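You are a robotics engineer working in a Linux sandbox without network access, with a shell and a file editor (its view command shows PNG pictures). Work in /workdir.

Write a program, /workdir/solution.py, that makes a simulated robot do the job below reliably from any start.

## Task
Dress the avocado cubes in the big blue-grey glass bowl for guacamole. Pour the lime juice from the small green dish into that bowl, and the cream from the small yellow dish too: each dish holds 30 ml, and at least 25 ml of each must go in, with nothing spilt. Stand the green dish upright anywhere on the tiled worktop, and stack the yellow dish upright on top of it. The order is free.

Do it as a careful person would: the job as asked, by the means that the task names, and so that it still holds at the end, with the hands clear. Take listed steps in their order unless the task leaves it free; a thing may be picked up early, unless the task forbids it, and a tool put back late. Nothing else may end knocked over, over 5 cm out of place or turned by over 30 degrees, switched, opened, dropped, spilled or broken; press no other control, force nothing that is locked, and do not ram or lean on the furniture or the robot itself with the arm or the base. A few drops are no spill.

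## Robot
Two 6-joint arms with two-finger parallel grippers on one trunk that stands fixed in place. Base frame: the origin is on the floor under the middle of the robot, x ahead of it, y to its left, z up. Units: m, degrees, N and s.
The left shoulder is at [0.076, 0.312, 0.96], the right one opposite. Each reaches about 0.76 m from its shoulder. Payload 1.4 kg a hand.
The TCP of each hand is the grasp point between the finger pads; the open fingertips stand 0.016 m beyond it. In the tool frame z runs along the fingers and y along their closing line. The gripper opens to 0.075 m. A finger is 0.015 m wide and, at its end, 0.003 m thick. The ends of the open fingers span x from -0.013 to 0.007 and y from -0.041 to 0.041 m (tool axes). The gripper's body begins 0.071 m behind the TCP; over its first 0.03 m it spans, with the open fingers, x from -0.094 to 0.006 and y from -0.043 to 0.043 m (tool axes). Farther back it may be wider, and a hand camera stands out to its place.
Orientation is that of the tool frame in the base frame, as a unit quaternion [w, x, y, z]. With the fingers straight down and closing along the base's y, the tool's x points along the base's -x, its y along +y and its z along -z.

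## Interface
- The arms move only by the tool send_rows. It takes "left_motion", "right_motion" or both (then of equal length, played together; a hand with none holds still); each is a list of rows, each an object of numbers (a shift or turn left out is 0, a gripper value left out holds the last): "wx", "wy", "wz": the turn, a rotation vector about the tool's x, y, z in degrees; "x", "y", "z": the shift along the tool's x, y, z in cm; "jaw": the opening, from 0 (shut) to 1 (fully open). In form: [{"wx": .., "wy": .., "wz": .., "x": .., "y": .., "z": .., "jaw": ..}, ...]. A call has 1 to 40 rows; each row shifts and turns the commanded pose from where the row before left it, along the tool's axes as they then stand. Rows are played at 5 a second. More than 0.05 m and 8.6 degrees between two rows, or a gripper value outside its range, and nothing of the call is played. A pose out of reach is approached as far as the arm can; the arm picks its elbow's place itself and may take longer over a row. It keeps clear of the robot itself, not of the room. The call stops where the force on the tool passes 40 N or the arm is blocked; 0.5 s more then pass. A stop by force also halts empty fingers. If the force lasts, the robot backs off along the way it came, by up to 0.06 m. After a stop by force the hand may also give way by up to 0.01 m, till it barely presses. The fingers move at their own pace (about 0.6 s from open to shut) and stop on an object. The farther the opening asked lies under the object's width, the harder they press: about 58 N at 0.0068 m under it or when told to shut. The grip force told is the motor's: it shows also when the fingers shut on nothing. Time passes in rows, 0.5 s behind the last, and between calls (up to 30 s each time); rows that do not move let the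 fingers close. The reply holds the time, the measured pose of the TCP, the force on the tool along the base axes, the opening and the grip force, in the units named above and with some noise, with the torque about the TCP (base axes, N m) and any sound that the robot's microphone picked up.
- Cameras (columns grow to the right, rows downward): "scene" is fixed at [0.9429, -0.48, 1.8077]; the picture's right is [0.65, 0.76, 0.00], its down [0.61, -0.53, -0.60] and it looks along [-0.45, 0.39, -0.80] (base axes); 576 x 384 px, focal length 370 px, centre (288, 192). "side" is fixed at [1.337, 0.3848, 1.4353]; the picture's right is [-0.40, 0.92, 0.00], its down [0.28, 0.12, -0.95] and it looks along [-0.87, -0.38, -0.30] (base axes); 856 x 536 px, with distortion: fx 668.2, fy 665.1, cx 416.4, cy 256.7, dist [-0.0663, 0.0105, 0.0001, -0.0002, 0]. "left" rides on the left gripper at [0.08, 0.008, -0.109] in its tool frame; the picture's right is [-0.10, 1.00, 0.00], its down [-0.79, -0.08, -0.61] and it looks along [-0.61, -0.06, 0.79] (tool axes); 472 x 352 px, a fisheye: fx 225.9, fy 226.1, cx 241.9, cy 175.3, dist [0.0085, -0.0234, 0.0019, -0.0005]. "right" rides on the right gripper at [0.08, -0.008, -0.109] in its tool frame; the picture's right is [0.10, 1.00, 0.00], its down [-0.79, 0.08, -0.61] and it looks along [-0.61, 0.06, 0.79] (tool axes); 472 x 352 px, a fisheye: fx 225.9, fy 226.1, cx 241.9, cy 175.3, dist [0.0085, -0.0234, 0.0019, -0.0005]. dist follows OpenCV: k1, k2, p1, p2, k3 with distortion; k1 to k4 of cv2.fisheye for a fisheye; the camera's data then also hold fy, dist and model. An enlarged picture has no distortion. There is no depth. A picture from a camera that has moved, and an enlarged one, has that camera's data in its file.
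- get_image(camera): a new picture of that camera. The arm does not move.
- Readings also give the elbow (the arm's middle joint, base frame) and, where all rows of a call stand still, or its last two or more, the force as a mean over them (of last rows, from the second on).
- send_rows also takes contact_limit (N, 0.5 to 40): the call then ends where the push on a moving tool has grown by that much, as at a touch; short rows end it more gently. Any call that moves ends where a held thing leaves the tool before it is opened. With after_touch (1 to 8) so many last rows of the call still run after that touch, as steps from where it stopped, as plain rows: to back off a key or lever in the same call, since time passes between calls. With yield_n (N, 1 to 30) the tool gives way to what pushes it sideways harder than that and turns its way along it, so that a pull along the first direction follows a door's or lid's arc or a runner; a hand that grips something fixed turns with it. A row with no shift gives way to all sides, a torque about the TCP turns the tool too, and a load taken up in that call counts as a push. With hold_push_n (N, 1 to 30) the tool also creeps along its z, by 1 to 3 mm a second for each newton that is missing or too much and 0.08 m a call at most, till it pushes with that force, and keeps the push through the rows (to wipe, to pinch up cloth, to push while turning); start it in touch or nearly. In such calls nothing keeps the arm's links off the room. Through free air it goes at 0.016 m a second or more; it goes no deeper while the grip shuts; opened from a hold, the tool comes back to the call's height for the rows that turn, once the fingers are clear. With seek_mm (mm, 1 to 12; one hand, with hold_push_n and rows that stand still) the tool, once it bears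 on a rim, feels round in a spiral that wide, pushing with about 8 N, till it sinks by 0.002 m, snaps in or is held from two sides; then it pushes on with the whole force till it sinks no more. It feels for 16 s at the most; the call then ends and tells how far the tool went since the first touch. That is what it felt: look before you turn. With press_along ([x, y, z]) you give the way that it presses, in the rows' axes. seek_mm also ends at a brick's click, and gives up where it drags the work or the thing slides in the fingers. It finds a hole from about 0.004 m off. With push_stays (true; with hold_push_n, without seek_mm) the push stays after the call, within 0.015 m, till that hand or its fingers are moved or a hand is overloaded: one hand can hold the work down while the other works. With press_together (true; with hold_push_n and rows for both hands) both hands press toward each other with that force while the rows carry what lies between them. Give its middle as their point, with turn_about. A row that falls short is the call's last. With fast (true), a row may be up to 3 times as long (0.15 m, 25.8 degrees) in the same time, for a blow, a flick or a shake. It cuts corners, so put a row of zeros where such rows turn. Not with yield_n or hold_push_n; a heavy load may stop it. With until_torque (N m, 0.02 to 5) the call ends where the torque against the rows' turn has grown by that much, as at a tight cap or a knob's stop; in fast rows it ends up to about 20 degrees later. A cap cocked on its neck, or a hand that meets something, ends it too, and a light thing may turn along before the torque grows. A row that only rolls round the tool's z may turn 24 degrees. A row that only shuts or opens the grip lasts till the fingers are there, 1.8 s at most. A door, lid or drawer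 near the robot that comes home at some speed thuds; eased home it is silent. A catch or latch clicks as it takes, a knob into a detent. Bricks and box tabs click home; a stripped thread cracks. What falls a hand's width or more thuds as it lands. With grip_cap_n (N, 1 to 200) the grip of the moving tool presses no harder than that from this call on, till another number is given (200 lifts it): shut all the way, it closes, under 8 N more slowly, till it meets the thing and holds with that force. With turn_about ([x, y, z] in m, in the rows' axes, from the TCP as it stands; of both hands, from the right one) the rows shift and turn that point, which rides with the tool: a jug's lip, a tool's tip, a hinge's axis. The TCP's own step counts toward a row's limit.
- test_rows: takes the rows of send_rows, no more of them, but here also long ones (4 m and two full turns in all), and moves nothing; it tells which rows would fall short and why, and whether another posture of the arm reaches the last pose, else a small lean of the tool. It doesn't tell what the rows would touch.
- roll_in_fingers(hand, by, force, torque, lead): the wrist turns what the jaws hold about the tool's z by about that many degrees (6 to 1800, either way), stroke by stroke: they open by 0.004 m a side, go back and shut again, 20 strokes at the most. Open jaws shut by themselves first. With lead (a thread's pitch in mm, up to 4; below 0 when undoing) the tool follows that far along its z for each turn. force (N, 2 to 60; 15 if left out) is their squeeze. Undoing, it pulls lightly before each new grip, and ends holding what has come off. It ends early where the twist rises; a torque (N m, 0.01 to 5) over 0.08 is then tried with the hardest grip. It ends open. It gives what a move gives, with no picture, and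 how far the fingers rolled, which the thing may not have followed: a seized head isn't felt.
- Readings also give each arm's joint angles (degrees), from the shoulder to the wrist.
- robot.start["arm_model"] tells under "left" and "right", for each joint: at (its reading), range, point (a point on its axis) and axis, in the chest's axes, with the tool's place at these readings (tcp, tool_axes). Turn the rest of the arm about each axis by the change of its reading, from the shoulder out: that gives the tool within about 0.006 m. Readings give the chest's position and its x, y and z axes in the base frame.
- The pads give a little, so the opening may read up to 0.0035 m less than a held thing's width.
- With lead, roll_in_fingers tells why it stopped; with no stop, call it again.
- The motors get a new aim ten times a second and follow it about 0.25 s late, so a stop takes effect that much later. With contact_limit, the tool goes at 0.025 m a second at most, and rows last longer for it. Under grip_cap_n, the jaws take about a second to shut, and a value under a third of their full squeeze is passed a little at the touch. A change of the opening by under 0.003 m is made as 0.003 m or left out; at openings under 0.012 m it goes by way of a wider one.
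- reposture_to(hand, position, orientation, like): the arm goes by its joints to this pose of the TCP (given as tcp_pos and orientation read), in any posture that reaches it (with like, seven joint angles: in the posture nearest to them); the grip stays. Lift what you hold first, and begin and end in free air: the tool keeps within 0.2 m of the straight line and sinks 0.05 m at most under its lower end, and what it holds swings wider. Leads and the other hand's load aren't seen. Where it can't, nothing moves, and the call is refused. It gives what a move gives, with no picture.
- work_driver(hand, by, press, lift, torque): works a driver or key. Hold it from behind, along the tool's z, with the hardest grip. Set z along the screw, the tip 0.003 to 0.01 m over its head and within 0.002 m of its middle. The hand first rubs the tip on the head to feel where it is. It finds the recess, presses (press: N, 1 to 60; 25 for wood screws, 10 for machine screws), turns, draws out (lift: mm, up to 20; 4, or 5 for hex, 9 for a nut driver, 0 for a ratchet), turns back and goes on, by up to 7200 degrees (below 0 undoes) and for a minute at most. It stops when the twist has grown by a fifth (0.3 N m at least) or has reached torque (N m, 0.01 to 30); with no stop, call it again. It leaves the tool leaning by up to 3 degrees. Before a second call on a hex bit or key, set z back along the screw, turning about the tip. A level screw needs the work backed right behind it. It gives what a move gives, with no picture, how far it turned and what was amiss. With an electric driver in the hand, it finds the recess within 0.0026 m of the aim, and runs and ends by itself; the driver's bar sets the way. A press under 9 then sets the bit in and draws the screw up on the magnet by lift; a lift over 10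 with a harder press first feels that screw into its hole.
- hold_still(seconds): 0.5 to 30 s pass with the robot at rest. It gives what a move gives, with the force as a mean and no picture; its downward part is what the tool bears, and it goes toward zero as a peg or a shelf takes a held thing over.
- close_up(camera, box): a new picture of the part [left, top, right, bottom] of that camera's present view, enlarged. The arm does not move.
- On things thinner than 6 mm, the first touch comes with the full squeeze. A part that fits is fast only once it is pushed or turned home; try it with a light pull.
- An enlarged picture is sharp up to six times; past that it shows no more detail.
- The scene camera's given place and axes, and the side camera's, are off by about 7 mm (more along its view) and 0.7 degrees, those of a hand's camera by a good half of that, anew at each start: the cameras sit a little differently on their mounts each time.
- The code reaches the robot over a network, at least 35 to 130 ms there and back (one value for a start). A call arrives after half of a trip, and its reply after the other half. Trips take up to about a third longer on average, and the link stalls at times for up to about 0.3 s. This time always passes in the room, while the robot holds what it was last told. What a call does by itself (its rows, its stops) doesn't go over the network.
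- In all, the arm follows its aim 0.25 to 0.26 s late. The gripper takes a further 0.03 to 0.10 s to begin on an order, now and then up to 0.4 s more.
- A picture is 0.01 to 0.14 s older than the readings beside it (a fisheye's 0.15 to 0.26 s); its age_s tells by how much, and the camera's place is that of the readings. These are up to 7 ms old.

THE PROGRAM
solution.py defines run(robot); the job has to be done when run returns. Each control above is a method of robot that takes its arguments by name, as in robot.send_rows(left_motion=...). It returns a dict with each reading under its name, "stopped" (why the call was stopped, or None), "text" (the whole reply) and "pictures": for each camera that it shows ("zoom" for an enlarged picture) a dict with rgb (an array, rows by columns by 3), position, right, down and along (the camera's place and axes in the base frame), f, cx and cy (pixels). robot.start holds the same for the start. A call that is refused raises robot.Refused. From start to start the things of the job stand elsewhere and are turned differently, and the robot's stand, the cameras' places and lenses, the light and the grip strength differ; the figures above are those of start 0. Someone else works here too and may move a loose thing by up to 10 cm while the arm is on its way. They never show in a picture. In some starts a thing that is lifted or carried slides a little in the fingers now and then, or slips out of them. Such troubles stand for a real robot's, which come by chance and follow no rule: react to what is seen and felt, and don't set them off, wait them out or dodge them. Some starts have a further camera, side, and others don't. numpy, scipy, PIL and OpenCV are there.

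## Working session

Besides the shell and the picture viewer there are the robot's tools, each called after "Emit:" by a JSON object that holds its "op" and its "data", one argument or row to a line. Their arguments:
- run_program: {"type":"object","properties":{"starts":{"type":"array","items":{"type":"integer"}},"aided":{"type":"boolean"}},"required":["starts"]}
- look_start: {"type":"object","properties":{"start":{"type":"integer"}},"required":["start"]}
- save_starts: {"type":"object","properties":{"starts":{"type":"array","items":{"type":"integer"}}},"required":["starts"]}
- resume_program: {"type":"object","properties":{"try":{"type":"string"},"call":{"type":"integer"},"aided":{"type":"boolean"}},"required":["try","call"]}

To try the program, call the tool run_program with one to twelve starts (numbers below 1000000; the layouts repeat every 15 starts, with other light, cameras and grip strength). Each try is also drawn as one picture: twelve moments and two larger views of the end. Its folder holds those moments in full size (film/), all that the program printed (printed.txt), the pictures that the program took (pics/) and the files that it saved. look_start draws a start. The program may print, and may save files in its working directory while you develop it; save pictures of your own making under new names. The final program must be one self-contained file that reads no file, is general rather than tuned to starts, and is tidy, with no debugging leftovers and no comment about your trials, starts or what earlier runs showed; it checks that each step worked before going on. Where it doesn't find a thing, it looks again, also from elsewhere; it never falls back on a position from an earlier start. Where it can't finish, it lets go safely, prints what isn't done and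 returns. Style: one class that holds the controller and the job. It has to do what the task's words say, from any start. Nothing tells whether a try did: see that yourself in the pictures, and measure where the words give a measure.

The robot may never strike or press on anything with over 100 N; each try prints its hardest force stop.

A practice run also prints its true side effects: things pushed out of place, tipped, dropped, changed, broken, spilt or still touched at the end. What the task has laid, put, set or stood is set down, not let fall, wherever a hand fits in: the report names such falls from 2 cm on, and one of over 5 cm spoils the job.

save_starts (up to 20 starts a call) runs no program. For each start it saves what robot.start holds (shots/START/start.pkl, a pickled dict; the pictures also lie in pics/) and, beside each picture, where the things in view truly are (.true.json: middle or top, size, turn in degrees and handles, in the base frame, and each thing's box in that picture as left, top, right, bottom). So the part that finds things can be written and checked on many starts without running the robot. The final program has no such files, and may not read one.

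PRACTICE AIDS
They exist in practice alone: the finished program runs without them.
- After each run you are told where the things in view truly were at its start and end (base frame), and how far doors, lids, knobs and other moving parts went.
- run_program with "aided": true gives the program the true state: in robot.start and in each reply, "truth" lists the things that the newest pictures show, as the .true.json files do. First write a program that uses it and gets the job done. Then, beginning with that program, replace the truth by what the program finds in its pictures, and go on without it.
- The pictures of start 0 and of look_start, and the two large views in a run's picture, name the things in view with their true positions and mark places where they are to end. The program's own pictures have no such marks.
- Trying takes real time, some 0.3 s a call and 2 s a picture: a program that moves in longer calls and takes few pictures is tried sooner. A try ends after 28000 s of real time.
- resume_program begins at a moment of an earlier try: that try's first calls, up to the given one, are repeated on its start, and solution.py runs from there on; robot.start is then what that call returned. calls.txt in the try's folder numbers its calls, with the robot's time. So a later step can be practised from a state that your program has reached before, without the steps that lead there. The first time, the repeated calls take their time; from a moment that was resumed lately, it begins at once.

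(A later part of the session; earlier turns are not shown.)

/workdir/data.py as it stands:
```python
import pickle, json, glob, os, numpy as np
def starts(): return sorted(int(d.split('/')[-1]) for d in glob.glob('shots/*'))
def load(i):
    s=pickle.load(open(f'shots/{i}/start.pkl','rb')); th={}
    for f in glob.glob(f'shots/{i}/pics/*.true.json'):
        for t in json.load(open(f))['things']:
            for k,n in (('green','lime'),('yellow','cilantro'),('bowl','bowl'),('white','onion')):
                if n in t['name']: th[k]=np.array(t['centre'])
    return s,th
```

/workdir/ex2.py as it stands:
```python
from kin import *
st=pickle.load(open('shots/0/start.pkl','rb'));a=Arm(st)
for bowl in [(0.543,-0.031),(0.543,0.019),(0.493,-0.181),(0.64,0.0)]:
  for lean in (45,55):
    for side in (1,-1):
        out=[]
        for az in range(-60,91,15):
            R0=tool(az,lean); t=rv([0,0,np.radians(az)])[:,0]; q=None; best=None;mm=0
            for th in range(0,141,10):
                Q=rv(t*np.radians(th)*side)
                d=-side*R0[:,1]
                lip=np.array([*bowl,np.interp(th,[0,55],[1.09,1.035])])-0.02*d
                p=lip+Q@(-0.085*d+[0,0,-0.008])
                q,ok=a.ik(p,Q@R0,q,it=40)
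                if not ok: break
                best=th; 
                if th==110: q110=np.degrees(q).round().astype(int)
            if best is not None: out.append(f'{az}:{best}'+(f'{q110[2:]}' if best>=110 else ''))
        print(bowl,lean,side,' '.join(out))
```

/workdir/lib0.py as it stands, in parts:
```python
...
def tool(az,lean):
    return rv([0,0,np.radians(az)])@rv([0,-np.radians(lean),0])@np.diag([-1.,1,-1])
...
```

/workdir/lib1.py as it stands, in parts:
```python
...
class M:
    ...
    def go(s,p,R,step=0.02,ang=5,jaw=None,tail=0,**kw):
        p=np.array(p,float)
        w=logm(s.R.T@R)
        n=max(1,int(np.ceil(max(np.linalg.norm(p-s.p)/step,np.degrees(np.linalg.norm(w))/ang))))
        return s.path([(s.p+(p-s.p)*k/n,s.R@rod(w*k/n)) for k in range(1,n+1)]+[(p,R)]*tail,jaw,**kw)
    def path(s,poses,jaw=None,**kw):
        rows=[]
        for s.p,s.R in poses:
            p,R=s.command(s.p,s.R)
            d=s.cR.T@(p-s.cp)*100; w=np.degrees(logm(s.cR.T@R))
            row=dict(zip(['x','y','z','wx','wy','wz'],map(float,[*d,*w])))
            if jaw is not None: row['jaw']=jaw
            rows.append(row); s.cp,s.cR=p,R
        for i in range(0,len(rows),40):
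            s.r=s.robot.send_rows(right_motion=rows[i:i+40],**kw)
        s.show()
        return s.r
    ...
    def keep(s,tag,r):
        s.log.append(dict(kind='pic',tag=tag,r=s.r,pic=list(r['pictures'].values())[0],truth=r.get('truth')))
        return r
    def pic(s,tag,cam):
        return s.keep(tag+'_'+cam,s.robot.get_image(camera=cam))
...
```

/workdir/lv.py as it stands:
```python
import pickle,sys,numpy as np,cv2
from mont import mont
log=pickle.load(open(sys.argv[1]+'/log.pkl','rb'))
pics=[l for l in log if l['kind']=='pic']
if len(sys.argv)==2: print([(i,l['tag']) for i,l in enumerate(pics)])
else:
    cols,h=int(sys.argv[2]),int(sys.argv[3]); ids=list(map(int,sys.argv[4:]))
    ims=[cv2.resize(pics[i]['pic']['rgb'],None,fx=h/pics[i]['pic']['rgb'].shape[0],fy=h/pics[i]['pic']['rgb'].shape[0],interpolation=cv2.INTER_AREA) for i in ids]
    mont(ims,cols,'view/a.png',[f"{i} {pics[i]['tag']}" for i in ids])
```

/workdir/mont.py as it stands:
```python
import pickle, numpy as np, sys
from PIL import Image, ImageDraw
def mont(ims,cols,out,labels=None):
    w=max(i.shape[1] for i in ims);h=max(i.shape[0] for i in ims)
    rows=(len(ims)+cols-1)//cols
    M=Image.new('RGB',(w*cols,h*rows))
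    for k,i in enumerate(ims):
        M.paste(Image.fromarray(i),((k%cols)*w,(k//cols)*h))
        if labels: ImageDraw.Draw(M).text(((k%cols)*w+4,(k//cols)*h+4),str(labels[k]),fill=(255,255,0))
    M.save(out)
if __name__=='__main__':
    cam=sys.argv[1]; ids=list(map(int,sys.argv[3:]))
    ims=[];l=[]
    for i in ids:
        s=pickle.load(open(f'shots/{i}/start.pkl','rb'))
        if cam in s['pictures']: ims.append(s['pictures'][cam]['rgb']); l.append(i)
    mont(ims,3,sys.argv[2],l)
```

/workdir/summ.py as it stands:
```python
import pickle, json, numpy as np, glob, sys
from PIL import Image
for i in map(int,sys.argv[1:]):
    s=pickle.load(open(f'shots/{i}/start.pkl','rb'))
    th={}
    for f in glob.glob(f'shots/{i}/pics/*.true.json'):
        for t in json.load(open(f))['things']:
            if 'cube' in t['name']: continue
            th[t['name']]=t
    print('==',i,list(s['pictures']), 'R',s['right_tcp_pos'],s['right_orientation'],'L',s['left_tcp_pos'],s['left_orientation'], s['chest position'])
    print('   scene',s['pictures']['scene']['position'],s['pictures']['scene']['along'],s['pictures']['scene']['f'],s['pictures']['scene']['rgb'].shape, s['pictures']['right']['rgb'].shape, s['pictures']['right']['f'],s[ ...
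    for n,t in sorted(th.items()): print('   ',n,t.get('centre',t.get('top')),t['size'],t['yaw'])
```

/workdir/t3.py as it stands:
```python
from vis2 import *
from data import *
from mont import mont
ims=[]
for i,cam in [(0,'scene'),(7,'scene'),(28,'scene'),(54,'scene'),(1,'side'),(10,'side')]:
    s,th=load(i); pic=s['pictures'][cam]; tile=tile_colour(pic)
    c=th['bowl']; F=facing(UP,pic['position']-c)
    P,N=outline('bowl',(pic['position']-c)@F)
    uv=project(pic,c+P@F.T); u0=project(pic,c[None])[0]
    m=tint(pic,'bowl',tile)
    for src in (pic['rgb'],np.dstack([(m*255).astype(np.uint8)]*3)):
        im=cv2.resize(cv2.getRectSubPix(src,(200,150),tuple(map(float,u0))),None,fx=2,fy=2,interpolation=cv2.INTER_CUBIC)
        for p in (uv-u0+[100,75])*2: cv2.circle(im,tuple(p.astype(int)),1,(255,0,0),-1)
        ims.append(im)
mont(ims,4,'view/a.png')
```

View /workdir/view/a.png

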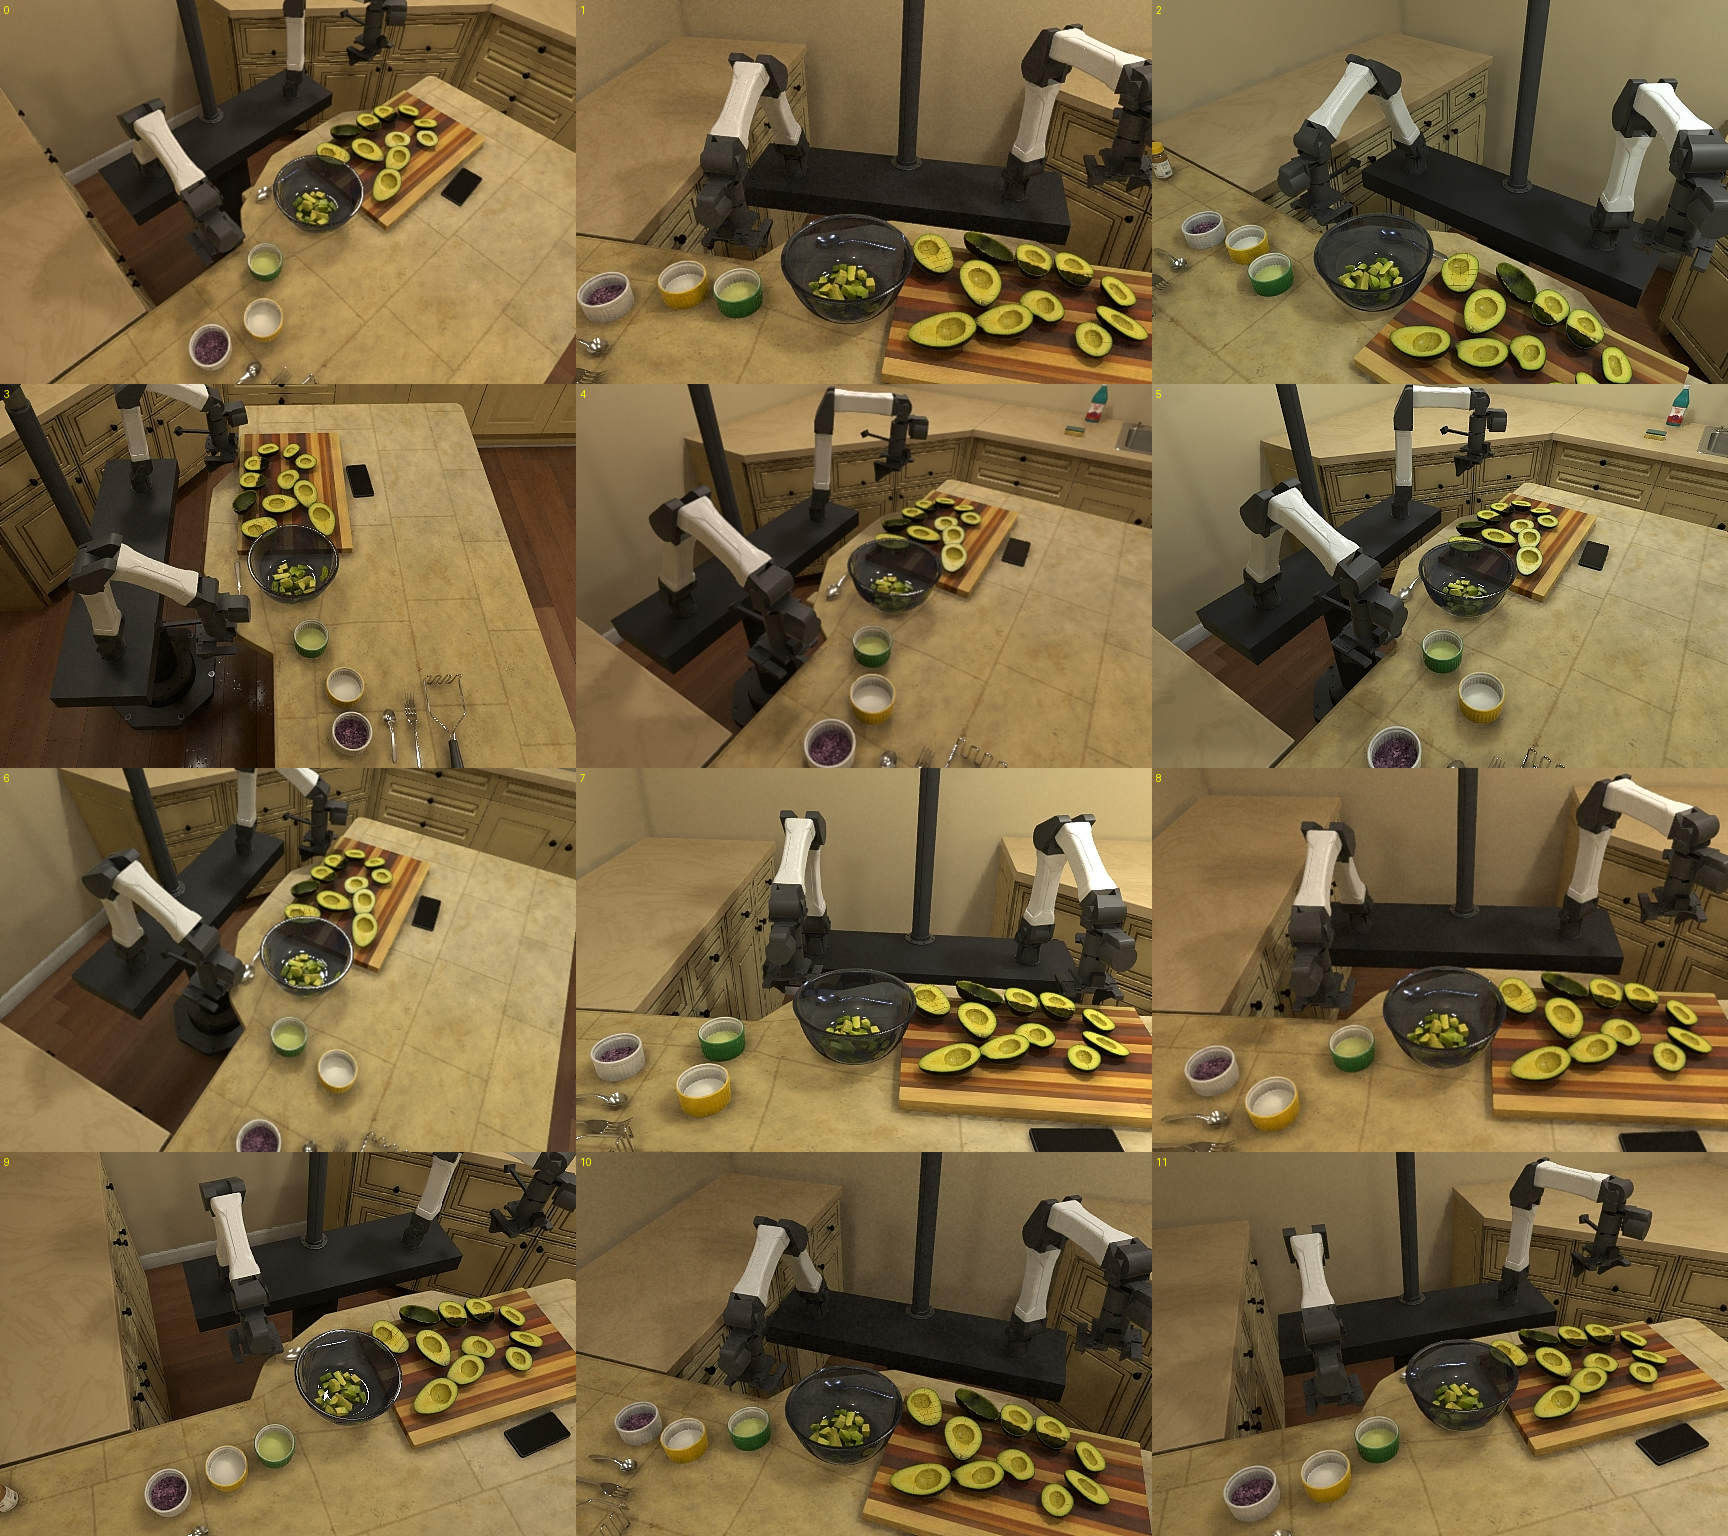

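```bash
cd /workdir && python lv.py runs/005_start0 4 352 3 4 5 6 14 15 16 17 25 27 30 31
```

```text
(no output)
```

View /workdir/view/a.png

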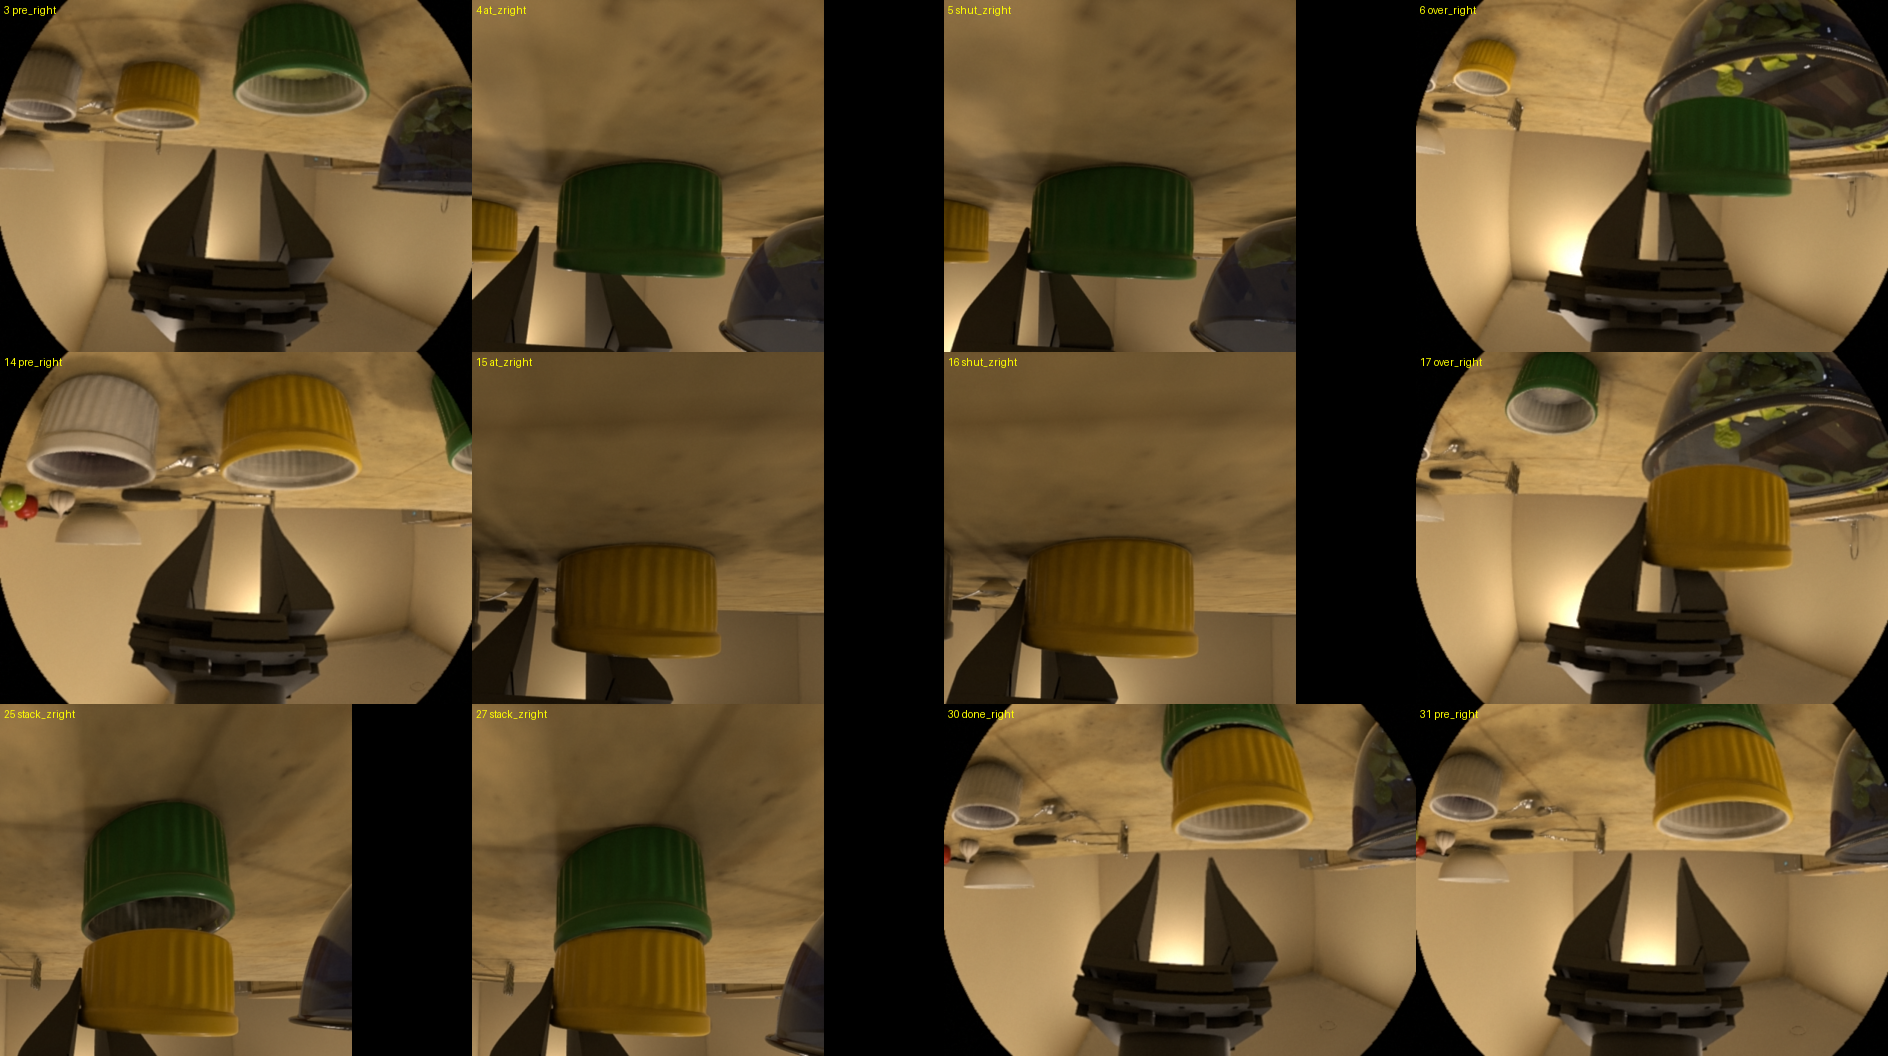

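```bash
cd /workdir && mkdir -p old && mv ex2.py exp1.py lib0.py summ.py t1.pkl t3.py old/ && cat > k2.py <<'EOF'
import numpy as np
from scipy.spatial.transform import Rotation
X,Y,UP=np.eye(3)
DOWNWARD=np.diag([-1.,1,-1])
inv=np.linalg.inv
def turn(axis,degrees):
    v=np.radians(degrees)[...,None]*np.asarray(axis,float)
    return Rotation.from_rotvec(v.reshape(-1,3)).as_matrix().reshape(v.shape+(3,))
def frame(axes,origin):
    T=np.zeros(np.broadcast_shapes(np.shape(axes)[:-2],np.shape(origin)[:-1])+(4,4))
    T[...,:3,:3],T[...,:3,3],T[...,3,3]=axes,origin,1
    return T
def grid(*axes): return np.stack(np.meshgrid(*axes,indexing='ij'),-1).reshape(-1,len(axes))
class A:
    def __init__(self,start):
        model=start['arm_model']['right']
        used=[i for i,a in enumerate(model['axis']) if np.any(a)]
        chest=np.array(start['chest position'])
        self.rest=np.array(model['at'])[used]; self.limits=np.array(model['range'])[used]
        self.pivots=np.array(model['point'])[used]+chest
        self.axes=np.array(model['axis'])[used]; self.axes/=np.linalg.norm(self.axes,axis=1)[:,None]
        self.tool=frame(Rotation.from_matrix(np.transpose(model['tool_axes'])).as_matrix(),model['tcp']+chest)
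        self.tool,self.pivots,self.axes=self.forward(HANGING); self.rest=HANGING
    def forward(self,q):
        T=np.eye(4);P=[];A=[]
        for p,a,d in zip(self.pivots,self.axes,q-self.rest):
            P.append(T[:3,:3]@p+T[:3,3]);A.append(T[:3,:3]@a)
            R=turn(a,d); T=T@frame(R,p-R@p)
        return T@self.tool,np.array(P),np.array(A)
    def joints(self,poses):
        base,shoulder,elbow,knuckle,swing,roll=self.pivots
        wrist=np.r_[roll[:2],swing[2]]
        moved=poses@inv(self.tool)
        at=moved[...,:3,:3]@wrist+moved[...,:3,3]
        pan=np.degrees(np.arctan2(at[...,1]-base[1],at[...,0]-base[0]))
        R=turn(UP,-pan)@moved[...,:3,:3]
        pitch=np.arctan2(R[...,0,2],R[...,2,2]); yaw=np.arcsin(np.clip(R[...,1,2],-1,1)); spin=-np.arctan2(R[...,1,0],R[...,1,1])
        flat=lambda v:v[...,2]+1j*v[...,0]
        upper,fore=flat(elbow-shoulder),flat(knuckle-elbow)
        span=at[...,2]+1j*(base[0]+np.linalg.norm((at-base)[...,:2],axis=-1))-flat(shoulder)-flat(wrist-knuckle)*np.exp(1j*pitch)
        bend=np.arccos(np.clip((abs(span)**2-abs(upper)**2-abs(fore)**2)/(2*abs(upper*fore)),-1,1))-np.angle(fore/upper)
        lift=np.angle(span/(upper+fore*np.exp(1j*bend)))
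        return HANGING+np.degrees(np.stack([np.radians(pan),lift,bend,pitch-lift-bend,yaw,spin],-1))
HANGING=np.array([0,30,90,60,90,0.])
if __name__=='__main__':
    from data import *
    for i in (0,13,3):
        a=A(load(i)[0]); rng=np.random.default_rng(0)
        print(a.tool.round(4),a.pivots.round(4),a.axes.round(3))
        q=rng.uniform([-60,-20,15,-80,10,-110],[60,100,160,80,170,110],(200,6))
        T=np.array([a.forward(x)[0] for x in q]); e=np.abs(a.joints(T)-q).max(1); print(np.percentile(e,[50,90,100]))
    print(a.joints(frame(DOWNWARD,[1.2,-0.3,1.0])))
EOF
python k2.py
```

```text
[[-1.000e+00 -0.000e+00  2.000e-04  4.103e-01]
 [-0.000e+00  1.000e+00  0.000e+00 -3.000e-01]
 [-2.000e-04  0.000e+00 -1.000e+00  8.780e-01]
 [ 0.000e+00  0.000e+00  0.000e+00  1.000e+00]] [[ 0.0601 -0.3     0.9193]
 [ 0.0801 -0.2999  0.9602]
 [ 0.2121 -0.3     1.1888]
 [ 0.4542 -0.2999  1.1183]
 [ 0.4938 -0.3     1.0443]
 [ 0.4543 -0.3     1.009 ]] [[ 0.  0.  1.]
 [ 0.  1.  0.]
 [ 0.  1. -0.]
 [ 0.  1.  0.]
 [-1.  0. -0.]
 [ 0.  0. -1.]]
[1.19232256e-02 3.80673896e-02 3.60021680e+02]
[[-1.000e+00  0.000e+00 -1.000e-04  4.102e-01]
 [ 0.000e+00  1.000e+00  1.000e-04 -3.001e-01]
 [ 1.000e-04  1.000e-04 -1.000e+00  8.778e-01]
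 [ 0.000e+00  0.000e+00  0.000e+00  1.000e+00]] [[ 0.06   -0.3001  0.9191]
 [ 0.08   -0.3001  0.96  ]
 [ 0.212  -0.3     1.1886]
 [ 0.4542 -0.3001  1.1181]
 [ 0.4938 -0.3001  1.0441]
 [ 0.4542 -0.3001  1.0088]] [[ 0.  0.  1.]
 [ 0.  1.  0.]
 [ 0.  1.  0.]
 [ 0.  1.  0.]
 [-1.  0.  0.]
 [-0.  0. -1.]]
[1.25035581e-02 4.19046608e-02 3.60021082e+02]
[[-1.000e+00  1.000e-04 -2.000e-04  4.099e-01]
 [ 1.000e-04  1.000e+00  1.000e-04 -2.999e-01]
 [ 2.000e-04  1.000e-04 -1.000e+00  8.776e-01]
 [ 0.000e+00  0.000e+00  0.000e+00  1.000e+00]] [[ 0.0598 -0.2999  0.919 ]
 [ 0.0798 -0.2999  0.9599]
 [ 0.2118 -0.2999  1.1885]
 [ 0.4539 -0.2999  1.118 ]
 [ 0.4934 -0.2999  1.0439]
 [ 0.454  -0.2999  1.0087]] [[ 0.  0.  1.]
 [ 0.  1.  0.]
 [ 0.  1.  0.]
 [ 0.  1.  0.]
 [-1.  0.  0.]
 [-0.  0. -1.]]
[1.49590491e-02 5.31028842e-02 3.60028392e+02]
[-4.31170465e-03  7.64427441e+01  1.37732836e+01  8.97753265e+01
  9.00030358e+01 -7.25032486e-03]
```

```bash
cd /workdir && cat > t4.py <<'EOF'
from k2 import *
from data import *
a=A(load(0)[0]); lim=a.limits.copy(); lim[2,0]=20
def margin(T):
    q=a.joints(T); q=(q-lim.mean(1)+180)%360-180+lim.mean(1)
    return np.minimum(q-lim[:,0],lim[:,1]-q).min(-1),q
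def grip(side,lean):
    l=np.radians(lean)
    return frame(turn(Y,-lean)@DOWNWARD,[0.004,side*0.039,0.001+0.016*np.cos(l)+0.007*np.sin(l)])
th=np.arange(0,116,5.)
for bowl in [(0.543,-0.031),(0.543,0.019),(0.543,-0.131),(0.493,-0.181),(0.62,0.02),(0.64,-0.13),(0.45,-0.1)]:
    print('bowl',bowl)
    for side in (-1,1):
        for lean in (45,50,55,60):
            g=grid(np.arange(-30,91,10.),np.arange(-20,61,10.),[0,0.03])
            az,beta,pull=g.T
            tip=turn(UP,az+side*beta)
            d=-side*tip[:,:,1]
            R=turn(tip[:,None,:,0],side*th[None,:]+0*az[:,None])@turn(UP,az)[:,None]
            rad=np.array(bowl)-[0.06,-0.3]; rad/=np.linalg.norm(rad)
            c=np.r_[bowl,1.085]-0.025*d-pull[:,None]*np.r_[rad,0]
            m,q=margin(frame(R,c[:,None])@grip(side,lean))
            out=[]
            for top in (100,110):
                mm=m[:,th<=top].min(1); i=np.argmax(mm-pull*100); out.append(f'{top}: {mm[i]:.0f} {g[i]}')
                mm=np.where(beta==0,mm,-99); i=np.argmax(mm-pull*100); out.append(f'(b0 {mm[i]:.0f} {g[i]})')
            print('  side',side,'lean',lean,*out)
print('grasps')
for dish in [(0.55,-0.38),(0.6,-0.23),(0.665,-0.222),(0.69,-0.345),(0.736,-0.353),(0.712,-0.441),(0.76,-0.35),(0.78,-0.35)]:
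    for side in (-1,1):
        s=''
        for lean in (40,45,50,55,60):
            az=np.arange(-60,61,5.)
            m,q=margin(frame(turn(UP,az),[*dish,0.933])@grip(side,lean)); m2,_=margin(frame(turn(UP,az),[*dish,0.99])@grip(side,lean)); m=np.minimum(m,m2)
            k=az[m>4]; s+=f' {lean}: '+(f'{k.min():.0f}..{k.max():.0f} ({m.max():.0f})' if len(k) else '-')
        print(dish,side,s)
EOF
python t4.py
```

```text
bowl (0.543, -0.031)
  side -1 lean 45 100: 10 [ 30.   -10.     0.03] (b0 8 [30.    0.    0.03]) 110: -1 [ 30.   -10.     0.03] (b0 -6 [40.  0.  0.])
  side -1 lean 50 100: 18 [ 4.e+01 -1.e+01  3.e-02] (b0 11 [30.  0.  0.]) 110: 8 [ 4.e+01 -1.e+01  3.e-02] (b0 1 [4.e+01 0.e+00 3.e-02])
  side -1 lean 55 100: 25 [4.e+01 2.e+01 3.e-02] (b0 15 [40.  0.  0.]) 110: 10 [ 40. -10.   0.] (b0 6 [5.e+01 0.e+00 3.e-02])
  side -1 lean 60 100: 28 [4.e+01 2.e+01 3.e-02] (b0 18 [50.  0.  0.]) 110: 23 [5.e+01 3.e+01 3.e-02] (b0 8 [50.  0.  0.])
  side 1 lean 45 100: 11 [ 30.   -10.     0.03] (b0 7 [30.    0.    0.03]) 110: -2 [ 30.   -10.     0.03] (b0 -6 [-30.   0.   0.])
  side 1 lean 50 100: 18 [ 20.   -10.     0.03] (b0 14 [20.    0.    0.03]) 110: 7 [ 20.   -10.     0.03] (b0 4 [10.    0.    0.03])
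  side 1 lean 55 100: 23 [10.   20.    0.03] (b0 15 [20.  0.  0.]) 110: 9 [ 20. -10.   0.] (b0 6 [10.    0.    0.03])
  side 1 lean 60 100: 28 [20.   20.    0.03] (b0 17 [10.  0.  0.]) 110: 22 [10.   30.    0.03] (b0 7 [10.  0.  0.])
bowl (0.543, 0.019)
  side -1 lean 45 100: -6 [ 10. -20.   0.] (b0 -6 [20.  0.  0.]) 110: -6 [ 20. -20.   0.] (b0 -6 [40.  0.  0.])
  side -1 lean 50 100: 12 [ 30.   -10.     0.03] (b0 9 [30.    0.    0.03]) 110: -1 [ 30.   -10.     0.03] (b0 -1 [4.e+01 0.e+00 3.e-02])
  side -1 lean 55 100: 19 [30.   10.    0.03] (b0 12 [30.  0.  0.]) 110: 11 [ 5.e+01 -1.e+01  3.e-02] (b0 5 [5.e+01 0.e+00 3.e-02])
  side -1 lean 60 100: 24 [5.e+01 2.e+01 3.e-02] (b0 16 [40.  0.  0.]) 110: 14 [4.e+01 2.e+01 3.e-02] (b0 7 [50.  0.  0.])
  side 1 lean 45 100: -6 [-30. -20.   0.] (b0 -6 [-30.   0.   0.]) 110: -6 [-30. -10.   0.] (b0 -6 [-30.   0.   0.])
  side 1 lean 50 100: 12 [30.    0.    0.03] (b0 12 [30.    0.    0.03]) 110: 4 [ 30.   -10.     0.03] (b0 -3 [30.    0.    0.03])
  side 1 lean 55 100: 18 [30.   10.    0.03] (b0 16 [20.    0.    0.03]) 110: 11 [ 20.   -10.     0.03] (b0 4 [20.    0.    0.03])
  side 1 lean 60 100: 26 [20.   20.    0.03] (b0 17 [20.  0.  0.]) 110: 16 [30.   20.    0.03] (b0 6 [20.  0.  0.])
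bowl (0.543, -0.131)
  side -1 lean 45 100: 21 [4.e+01 2.e+01 3.e-02] (b0 15 [4.e+01 0.e+00 3.e-02]) 110: 2 [ 30. -10.   0.] (b0 2 [4.e+01 0.e+00 3.e-02])
  side -1 lean 50 100: 23 [4.e+01 2.e+01 3.e-02] (b0 14 [40.  0.  0.]) 110: 13 [4.e+01 3.e+01 3.e-02] (b0 8 [5.e+01 0.e+00 3.e-02])
  side -1 lean 55 100: 29 [5.e+01 3.e+01 3.e-02] (b0 17 [40.  0.  0.]) 110: 18 [4.e+01 3.e+01 3.e-02] (b0 9 [50.  0.  0.])
  side -1 lean 60 100: 30 [40. 30.  0.] (b0 19 [50.  0.  0.]) 110: 24 [40. 30.  0.] (b0 10 [50.  0.  0.])
  side 1 lean 45 100: 20 [ 0.   20.    0.03] (b0 14 [0.   0.   0.03]) 110: 5 [ 10. -10.   0.] (b0 2 [0.   0.   0.03])
  side 1 lean 50 100: 24 [ 0.   20.    0.03] (b0 16 [0. 0. 0.]) 110: 13 [-10.    30.     0.03] (b0 8 [-10.     0.     0.03])
  side 1 lean 55 100: 30 [-10.    30.     0.03] (b0 17 [-10.   0.   0.]) 110: 17 [ 0.   30.    0.03] (b0 9 [-10.   0.   0.])
  side 1 lean 60 100: 29 [ 0. 30.  0.] (b0 19 [-10.   0.   0.]) 110: 24 [ 0. 30.  0.] (b0 9 [-10.   0.   0.])
bowl (0.493, -0.181)
  side -1 lean 45 100: 20 [40. 20.  0.] (b0 16 [40.  0.  0.]) 110: 10 [40. 30.  0.] (b0 8 [50.  0.  0.])
  side -1 lean 50 100: 24 [50. 30.  0.] (b0 18 [50.  0.  0.]) 110: 16 [50. 40.  0.] (b0 12 [6.e+01 0.e+00 3.e-02])
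  side -1 lean 55 100: 27 [40. 30.  0.] (b0 20 [60.  0.  0.]) 110: 21 [50. 40.  0.] (b0 13 [60.  0.  0.])
  side -1 lean 60 100: 32 [40. 30.  0.] (b0 21 [60.  0.  0.]) 110: 26 [50. 40.  0.] (b0 13 [60.  0.  0.])
  side 1 lean 45 100: 20 [-10.  20.   0.] (b0 16 [-10.   0.   0.]) 110: 11 [-10.  30.   0.] (b0 8 [-20.   0.   0.])
  side 1 lean 50 100: 24 [-20.  30.   0.] (b0 19 [-20.   0.   0.]) 110: 16 [-20.  40.   0.] (b0 13 [-30.     0.     0.03])
  side 1 lean 55 100: 27 [-10.  30.   0.] (b0 19 [-20.   0.   0.]) 110: 21 [-20.  40.   0.] (b0 13 [-30.   0.   0.])
  side 1 lean 60 100: 33 [-10.  30.   0.] (b0 21 [-30.   0.   0.]) 110: 27 [-20.  40.   0.] (b0 14 [-30.   0.   0.])
bowl (0.62, 0.02)
  side -1 lean 45 100: -6 [ 10. -20.   0.] (b0 -6 [20.  0.  0.]) 110: -6 [ 20. -20.   0.] (b0 -6 [40.  0.  0.])
  side -1 lean 50 100: -6 [  0. -20.   0.] (b0 -6 [10.  0.  0.]) 110: -6 [ 10. -20.   0.] (b0 -6 [30.  0.  0.])
  side -1 lean 55 100: -6 [  0. -20.   0.] (b0 -6 [10.  0.  0.]) 110: -6 [ 10. -20.   0.] (b0 -6 [20.  0.  0.])
  side -1 lean 60 100: 13 [ 20.   -10.     0.03] (b0 9 [20.    0.    0.03]) 110: 8 [ 20.   -20.     0.03] (b0 2 [30.    0.    0.03])
  side 1 lean 45 100: -6 [-30. -20.   0.] (b0 -6 [-30.   0.   0.]) 110: -6 [-30. -20.   0.] (b0 -6 [-30.   0.   0.])
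  side 1 lean 50 100: -6 [-30. -20.   0.] (b0 -6 [-30.   0.   0.]) 110: -6 [-30. -20.   0.] (b0 -6 [-30.   0.   0.])
  side 1 lean 55 100: -6 [-30. -20.   0.] (b0 -6 [-30.   0.   0.]) 110: -6 [-30. -20.   0.] (b0 -6 [-30.   0.   0.])
  side 1 lean 60 100: 12 [ 4.e+01 -1.e+01  3.e-02] (b0 8 [4.e+01 0.e+00 3.e-02]) 110: 8 [ 4.e+01 -2.e+01  3.e-02] (b0 2 [30.    0.    0.03])
bowl (0.64, -0.13)
  side -1 lean 45 100: -6 [-10. -20.   0.] (b0 -6 [10.  0.  0.]) 110: -6 [  0. -20.   0.] (b0 -6 [20.  0.  0.])
  side -1 lean 50 100: -1 [  0.   -10.     0.03] (b0 -6 [0. 0. 0.]) 110: -6 [  0. -20.   0.] (b0 -6 [20.  0.  0.])
  side -1 lean 55 100: 14 [20.    0.    0.03] (b0 14 [20.    0.    0.03]) 110: 6 [ 20.   -10.     0.03] (b0 1 [20.    0.    0.03])
  side -1 lean 60 100: 20 [10.   10.    0.03] (b0 17 [30.    0.    0.03]) 110: 12 [ 30.   -10.     0.03] (b0 3 [20.  0.  0.])
  side 1 lean 45 100: -6 [-30. -20.   0.] (b0 -6 [-30.   0.   0.]) 110: -6 [-30. -20.   0.] (b0 -6 [-30.   0.   0.])
  side 1 lean 50 100: -2 [ 30.   -10.     0.03] (b0 -6 [-30.   0.   0.]) 110: -6 [-30. -20.   0.] (b0 -6 [-30.   0.   0.])
  side 1 lean 55 100: 14 [ 20.   -10.     0.03] (b0 12 [20.    0.    0.03]) 110: 6 [ 10.   -10.     0.03] (b0 2 [10.    0.    0.03])
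  side 1 lean 60 100: 21 [20.   10.    0.03] (b0 14 [20.  0.  0.]) 110: 13 [  0.   -10.     0.03] (b0 4 [10.  0.  0.])
bowl (0.45, -0.1)
  side -1 lean 45 100: 22 [50. 20.  0.] (b0 17 [60.  0.  0.]) 110: 9 [60. 40.  0.] (b0 7 [60.  0.  0.])
  side -1 lean 50 100: 27 [60. 30.  0.] (b0 18 [60.  0.  0.]) 110: 18 [7.e+01 4.e+01 3.e-02] (b0 12 [70.  0.  0.])
  side -1 lean 55 100: 29 [60. 30.  0.] (b0 20 [70.  0.  0.]) 110: 22 [70. 40.  0.] (b0 12 [70.  0.  0.])
  side -1 lean 60 100: 30 [60. 40.  0.] (b0 20 [70.  0.  0.]) 110: 25 [60. 40.  0.] (b0 16 [80.  0.  0.])
  side 1 lean 45 100: 19 [ 0. 20.  0.] (b0 16 [0. 0. 0.]) 110: 12 [ 0. 30.  0.] (b0 9 [-10.   0.   0.])
  side 1 lean 50 100: 23 [-10.  30.   0.] (b0 19 [-10.   0.   0.]) 110: 17 [ 0. 30.  0.] (b0 10 [-10.   0.   0.])
  side 1 lean 55 100: 28 [ 0. 30.  0.] (b0 19 [-10.   0.   0.]) 110: 22 [-10.  40.   0.] (b0 14 [-20.   0.   0.])
  side 1 lean 60 100: 33 [ 0. 30.  0.] (b0 21 [-20.   0.   0.]) 110: 28 [-10.  40.   0.] (b0 14 [-20.   0.   0.])
grasps
(0.55, -0.38) -1  40: -60..35 (48) 45: -60..45 (57) 50: -60..50 (66) 55: -60..50 (70) 60: -60..55 (66)
(0.55, -0.38) 1  40: -55..60 (48) 45: -60..60 (57) 50: -60..60 (66) 55: -60..60 (70) 60: -60..60 (66)
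(0.6, -0.23) -1  40: -50..30 (38) 45: -55..40 (49) 50: -60..50 (59) 55: -60..55 (67) 60: -60..60 (73)
(0.6, -0.23) 1  40: -15..60 (38) 45: -25..60 (49) 50: -35..60 (59) 55: -40..60 (67) 60: -45..60 (73)
(0.665, -0.222) -1  40: - 45: -15..-5 (7) 50: -35..20 (29) 55: -45..30 (42) 60: -50..40 (52)
(0.665, -0.222) 1  40: - 45: 20..30 (7) 50: -5..50 (29) 55: -15..60 (42) 60: -25..60 (52)
(0.69, -0.345) -1  40: - 45: - 50: -30..-10 (10) 55: -45..10 (30) 60: -55..20 (42)
(0.69, -0.345) 1  40: - 45: - 50: 5..20 (10) 55: -15..40 (30) 60: -30..45 (42)
(0.736, -0.353) -1  40: - 45: - 50: - 55: - 60: -25..-15 (7)
(0.736, -0.353) 1  40: - 45: - 50: - 55: - 60: 5..15 (7)
(0.712, -0.441) -1  40: - 45: - 50: - 55: - 60: -45..-10 (20)
(0.712, -0.441) 1  40: - 45: - 50: - 55: - 60: -15..20 (20)
(0.76, -0.35) -1  40: - 45: - 50: - 55: - 60: -
(0.76, -0.35) 1  40: - 45: - 50: - 55: - 60: -
(0.78, -0.35) -1  40: - 45: - 50: - 55: - 60: -
(0.78, -0.35) 1  40: - 45: - 50: - 55: - 60: -
```

```bash
cd /workdir && cat > exp3.py <<'EOF'
def run(robot):
    m=M(robot)
    try:
        m.go([m.p[0],m.p[1],max(m.p[2],1.0)],m.R)
        m.go([0.37,-0.3,1.08],tool(0,55),step=0.03,tail=2)
        m.pic('standby','right')
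        c=robot.start['pictures']['scene']
        P=np.stack(np.meshgrid([0.42,0.82],[-0.68,0.14],[0.91,1.0]),-1).reshape(-1,3)-c['position']
        uv=np.c_[c['cx']+c['f']*(P@c['right'])/(P@c['along']),c['cy']+c['f']*(P@c['down'])/(P@c['along'])]
        H,W=c['rgb'].shape[:2]
        box=[int(v) for v in np.r_[np.clip(uv.min(0),0,[W,H]),np.clip(uv.max(0),0,[W,H])]]
        m.keep('area_zscene',robot.close_up(camera='scene',box=box))
        print(box,m.log[-1]['pic']['rgb'].shape,list(robot.start['pictures']))
        m.go(m.p,m.R,jaw=0.45,tail=4)
        m.pic('half','right')
    finally:
        pickle.dump([l for l in m.log if l['kind']=='pic'],open('log.pkl','wb'))
EOF
sed 's/^        s.show()$//' lib1.py > solution.py; cat exp3.py >> solution.py
```

```text
(no output)
```

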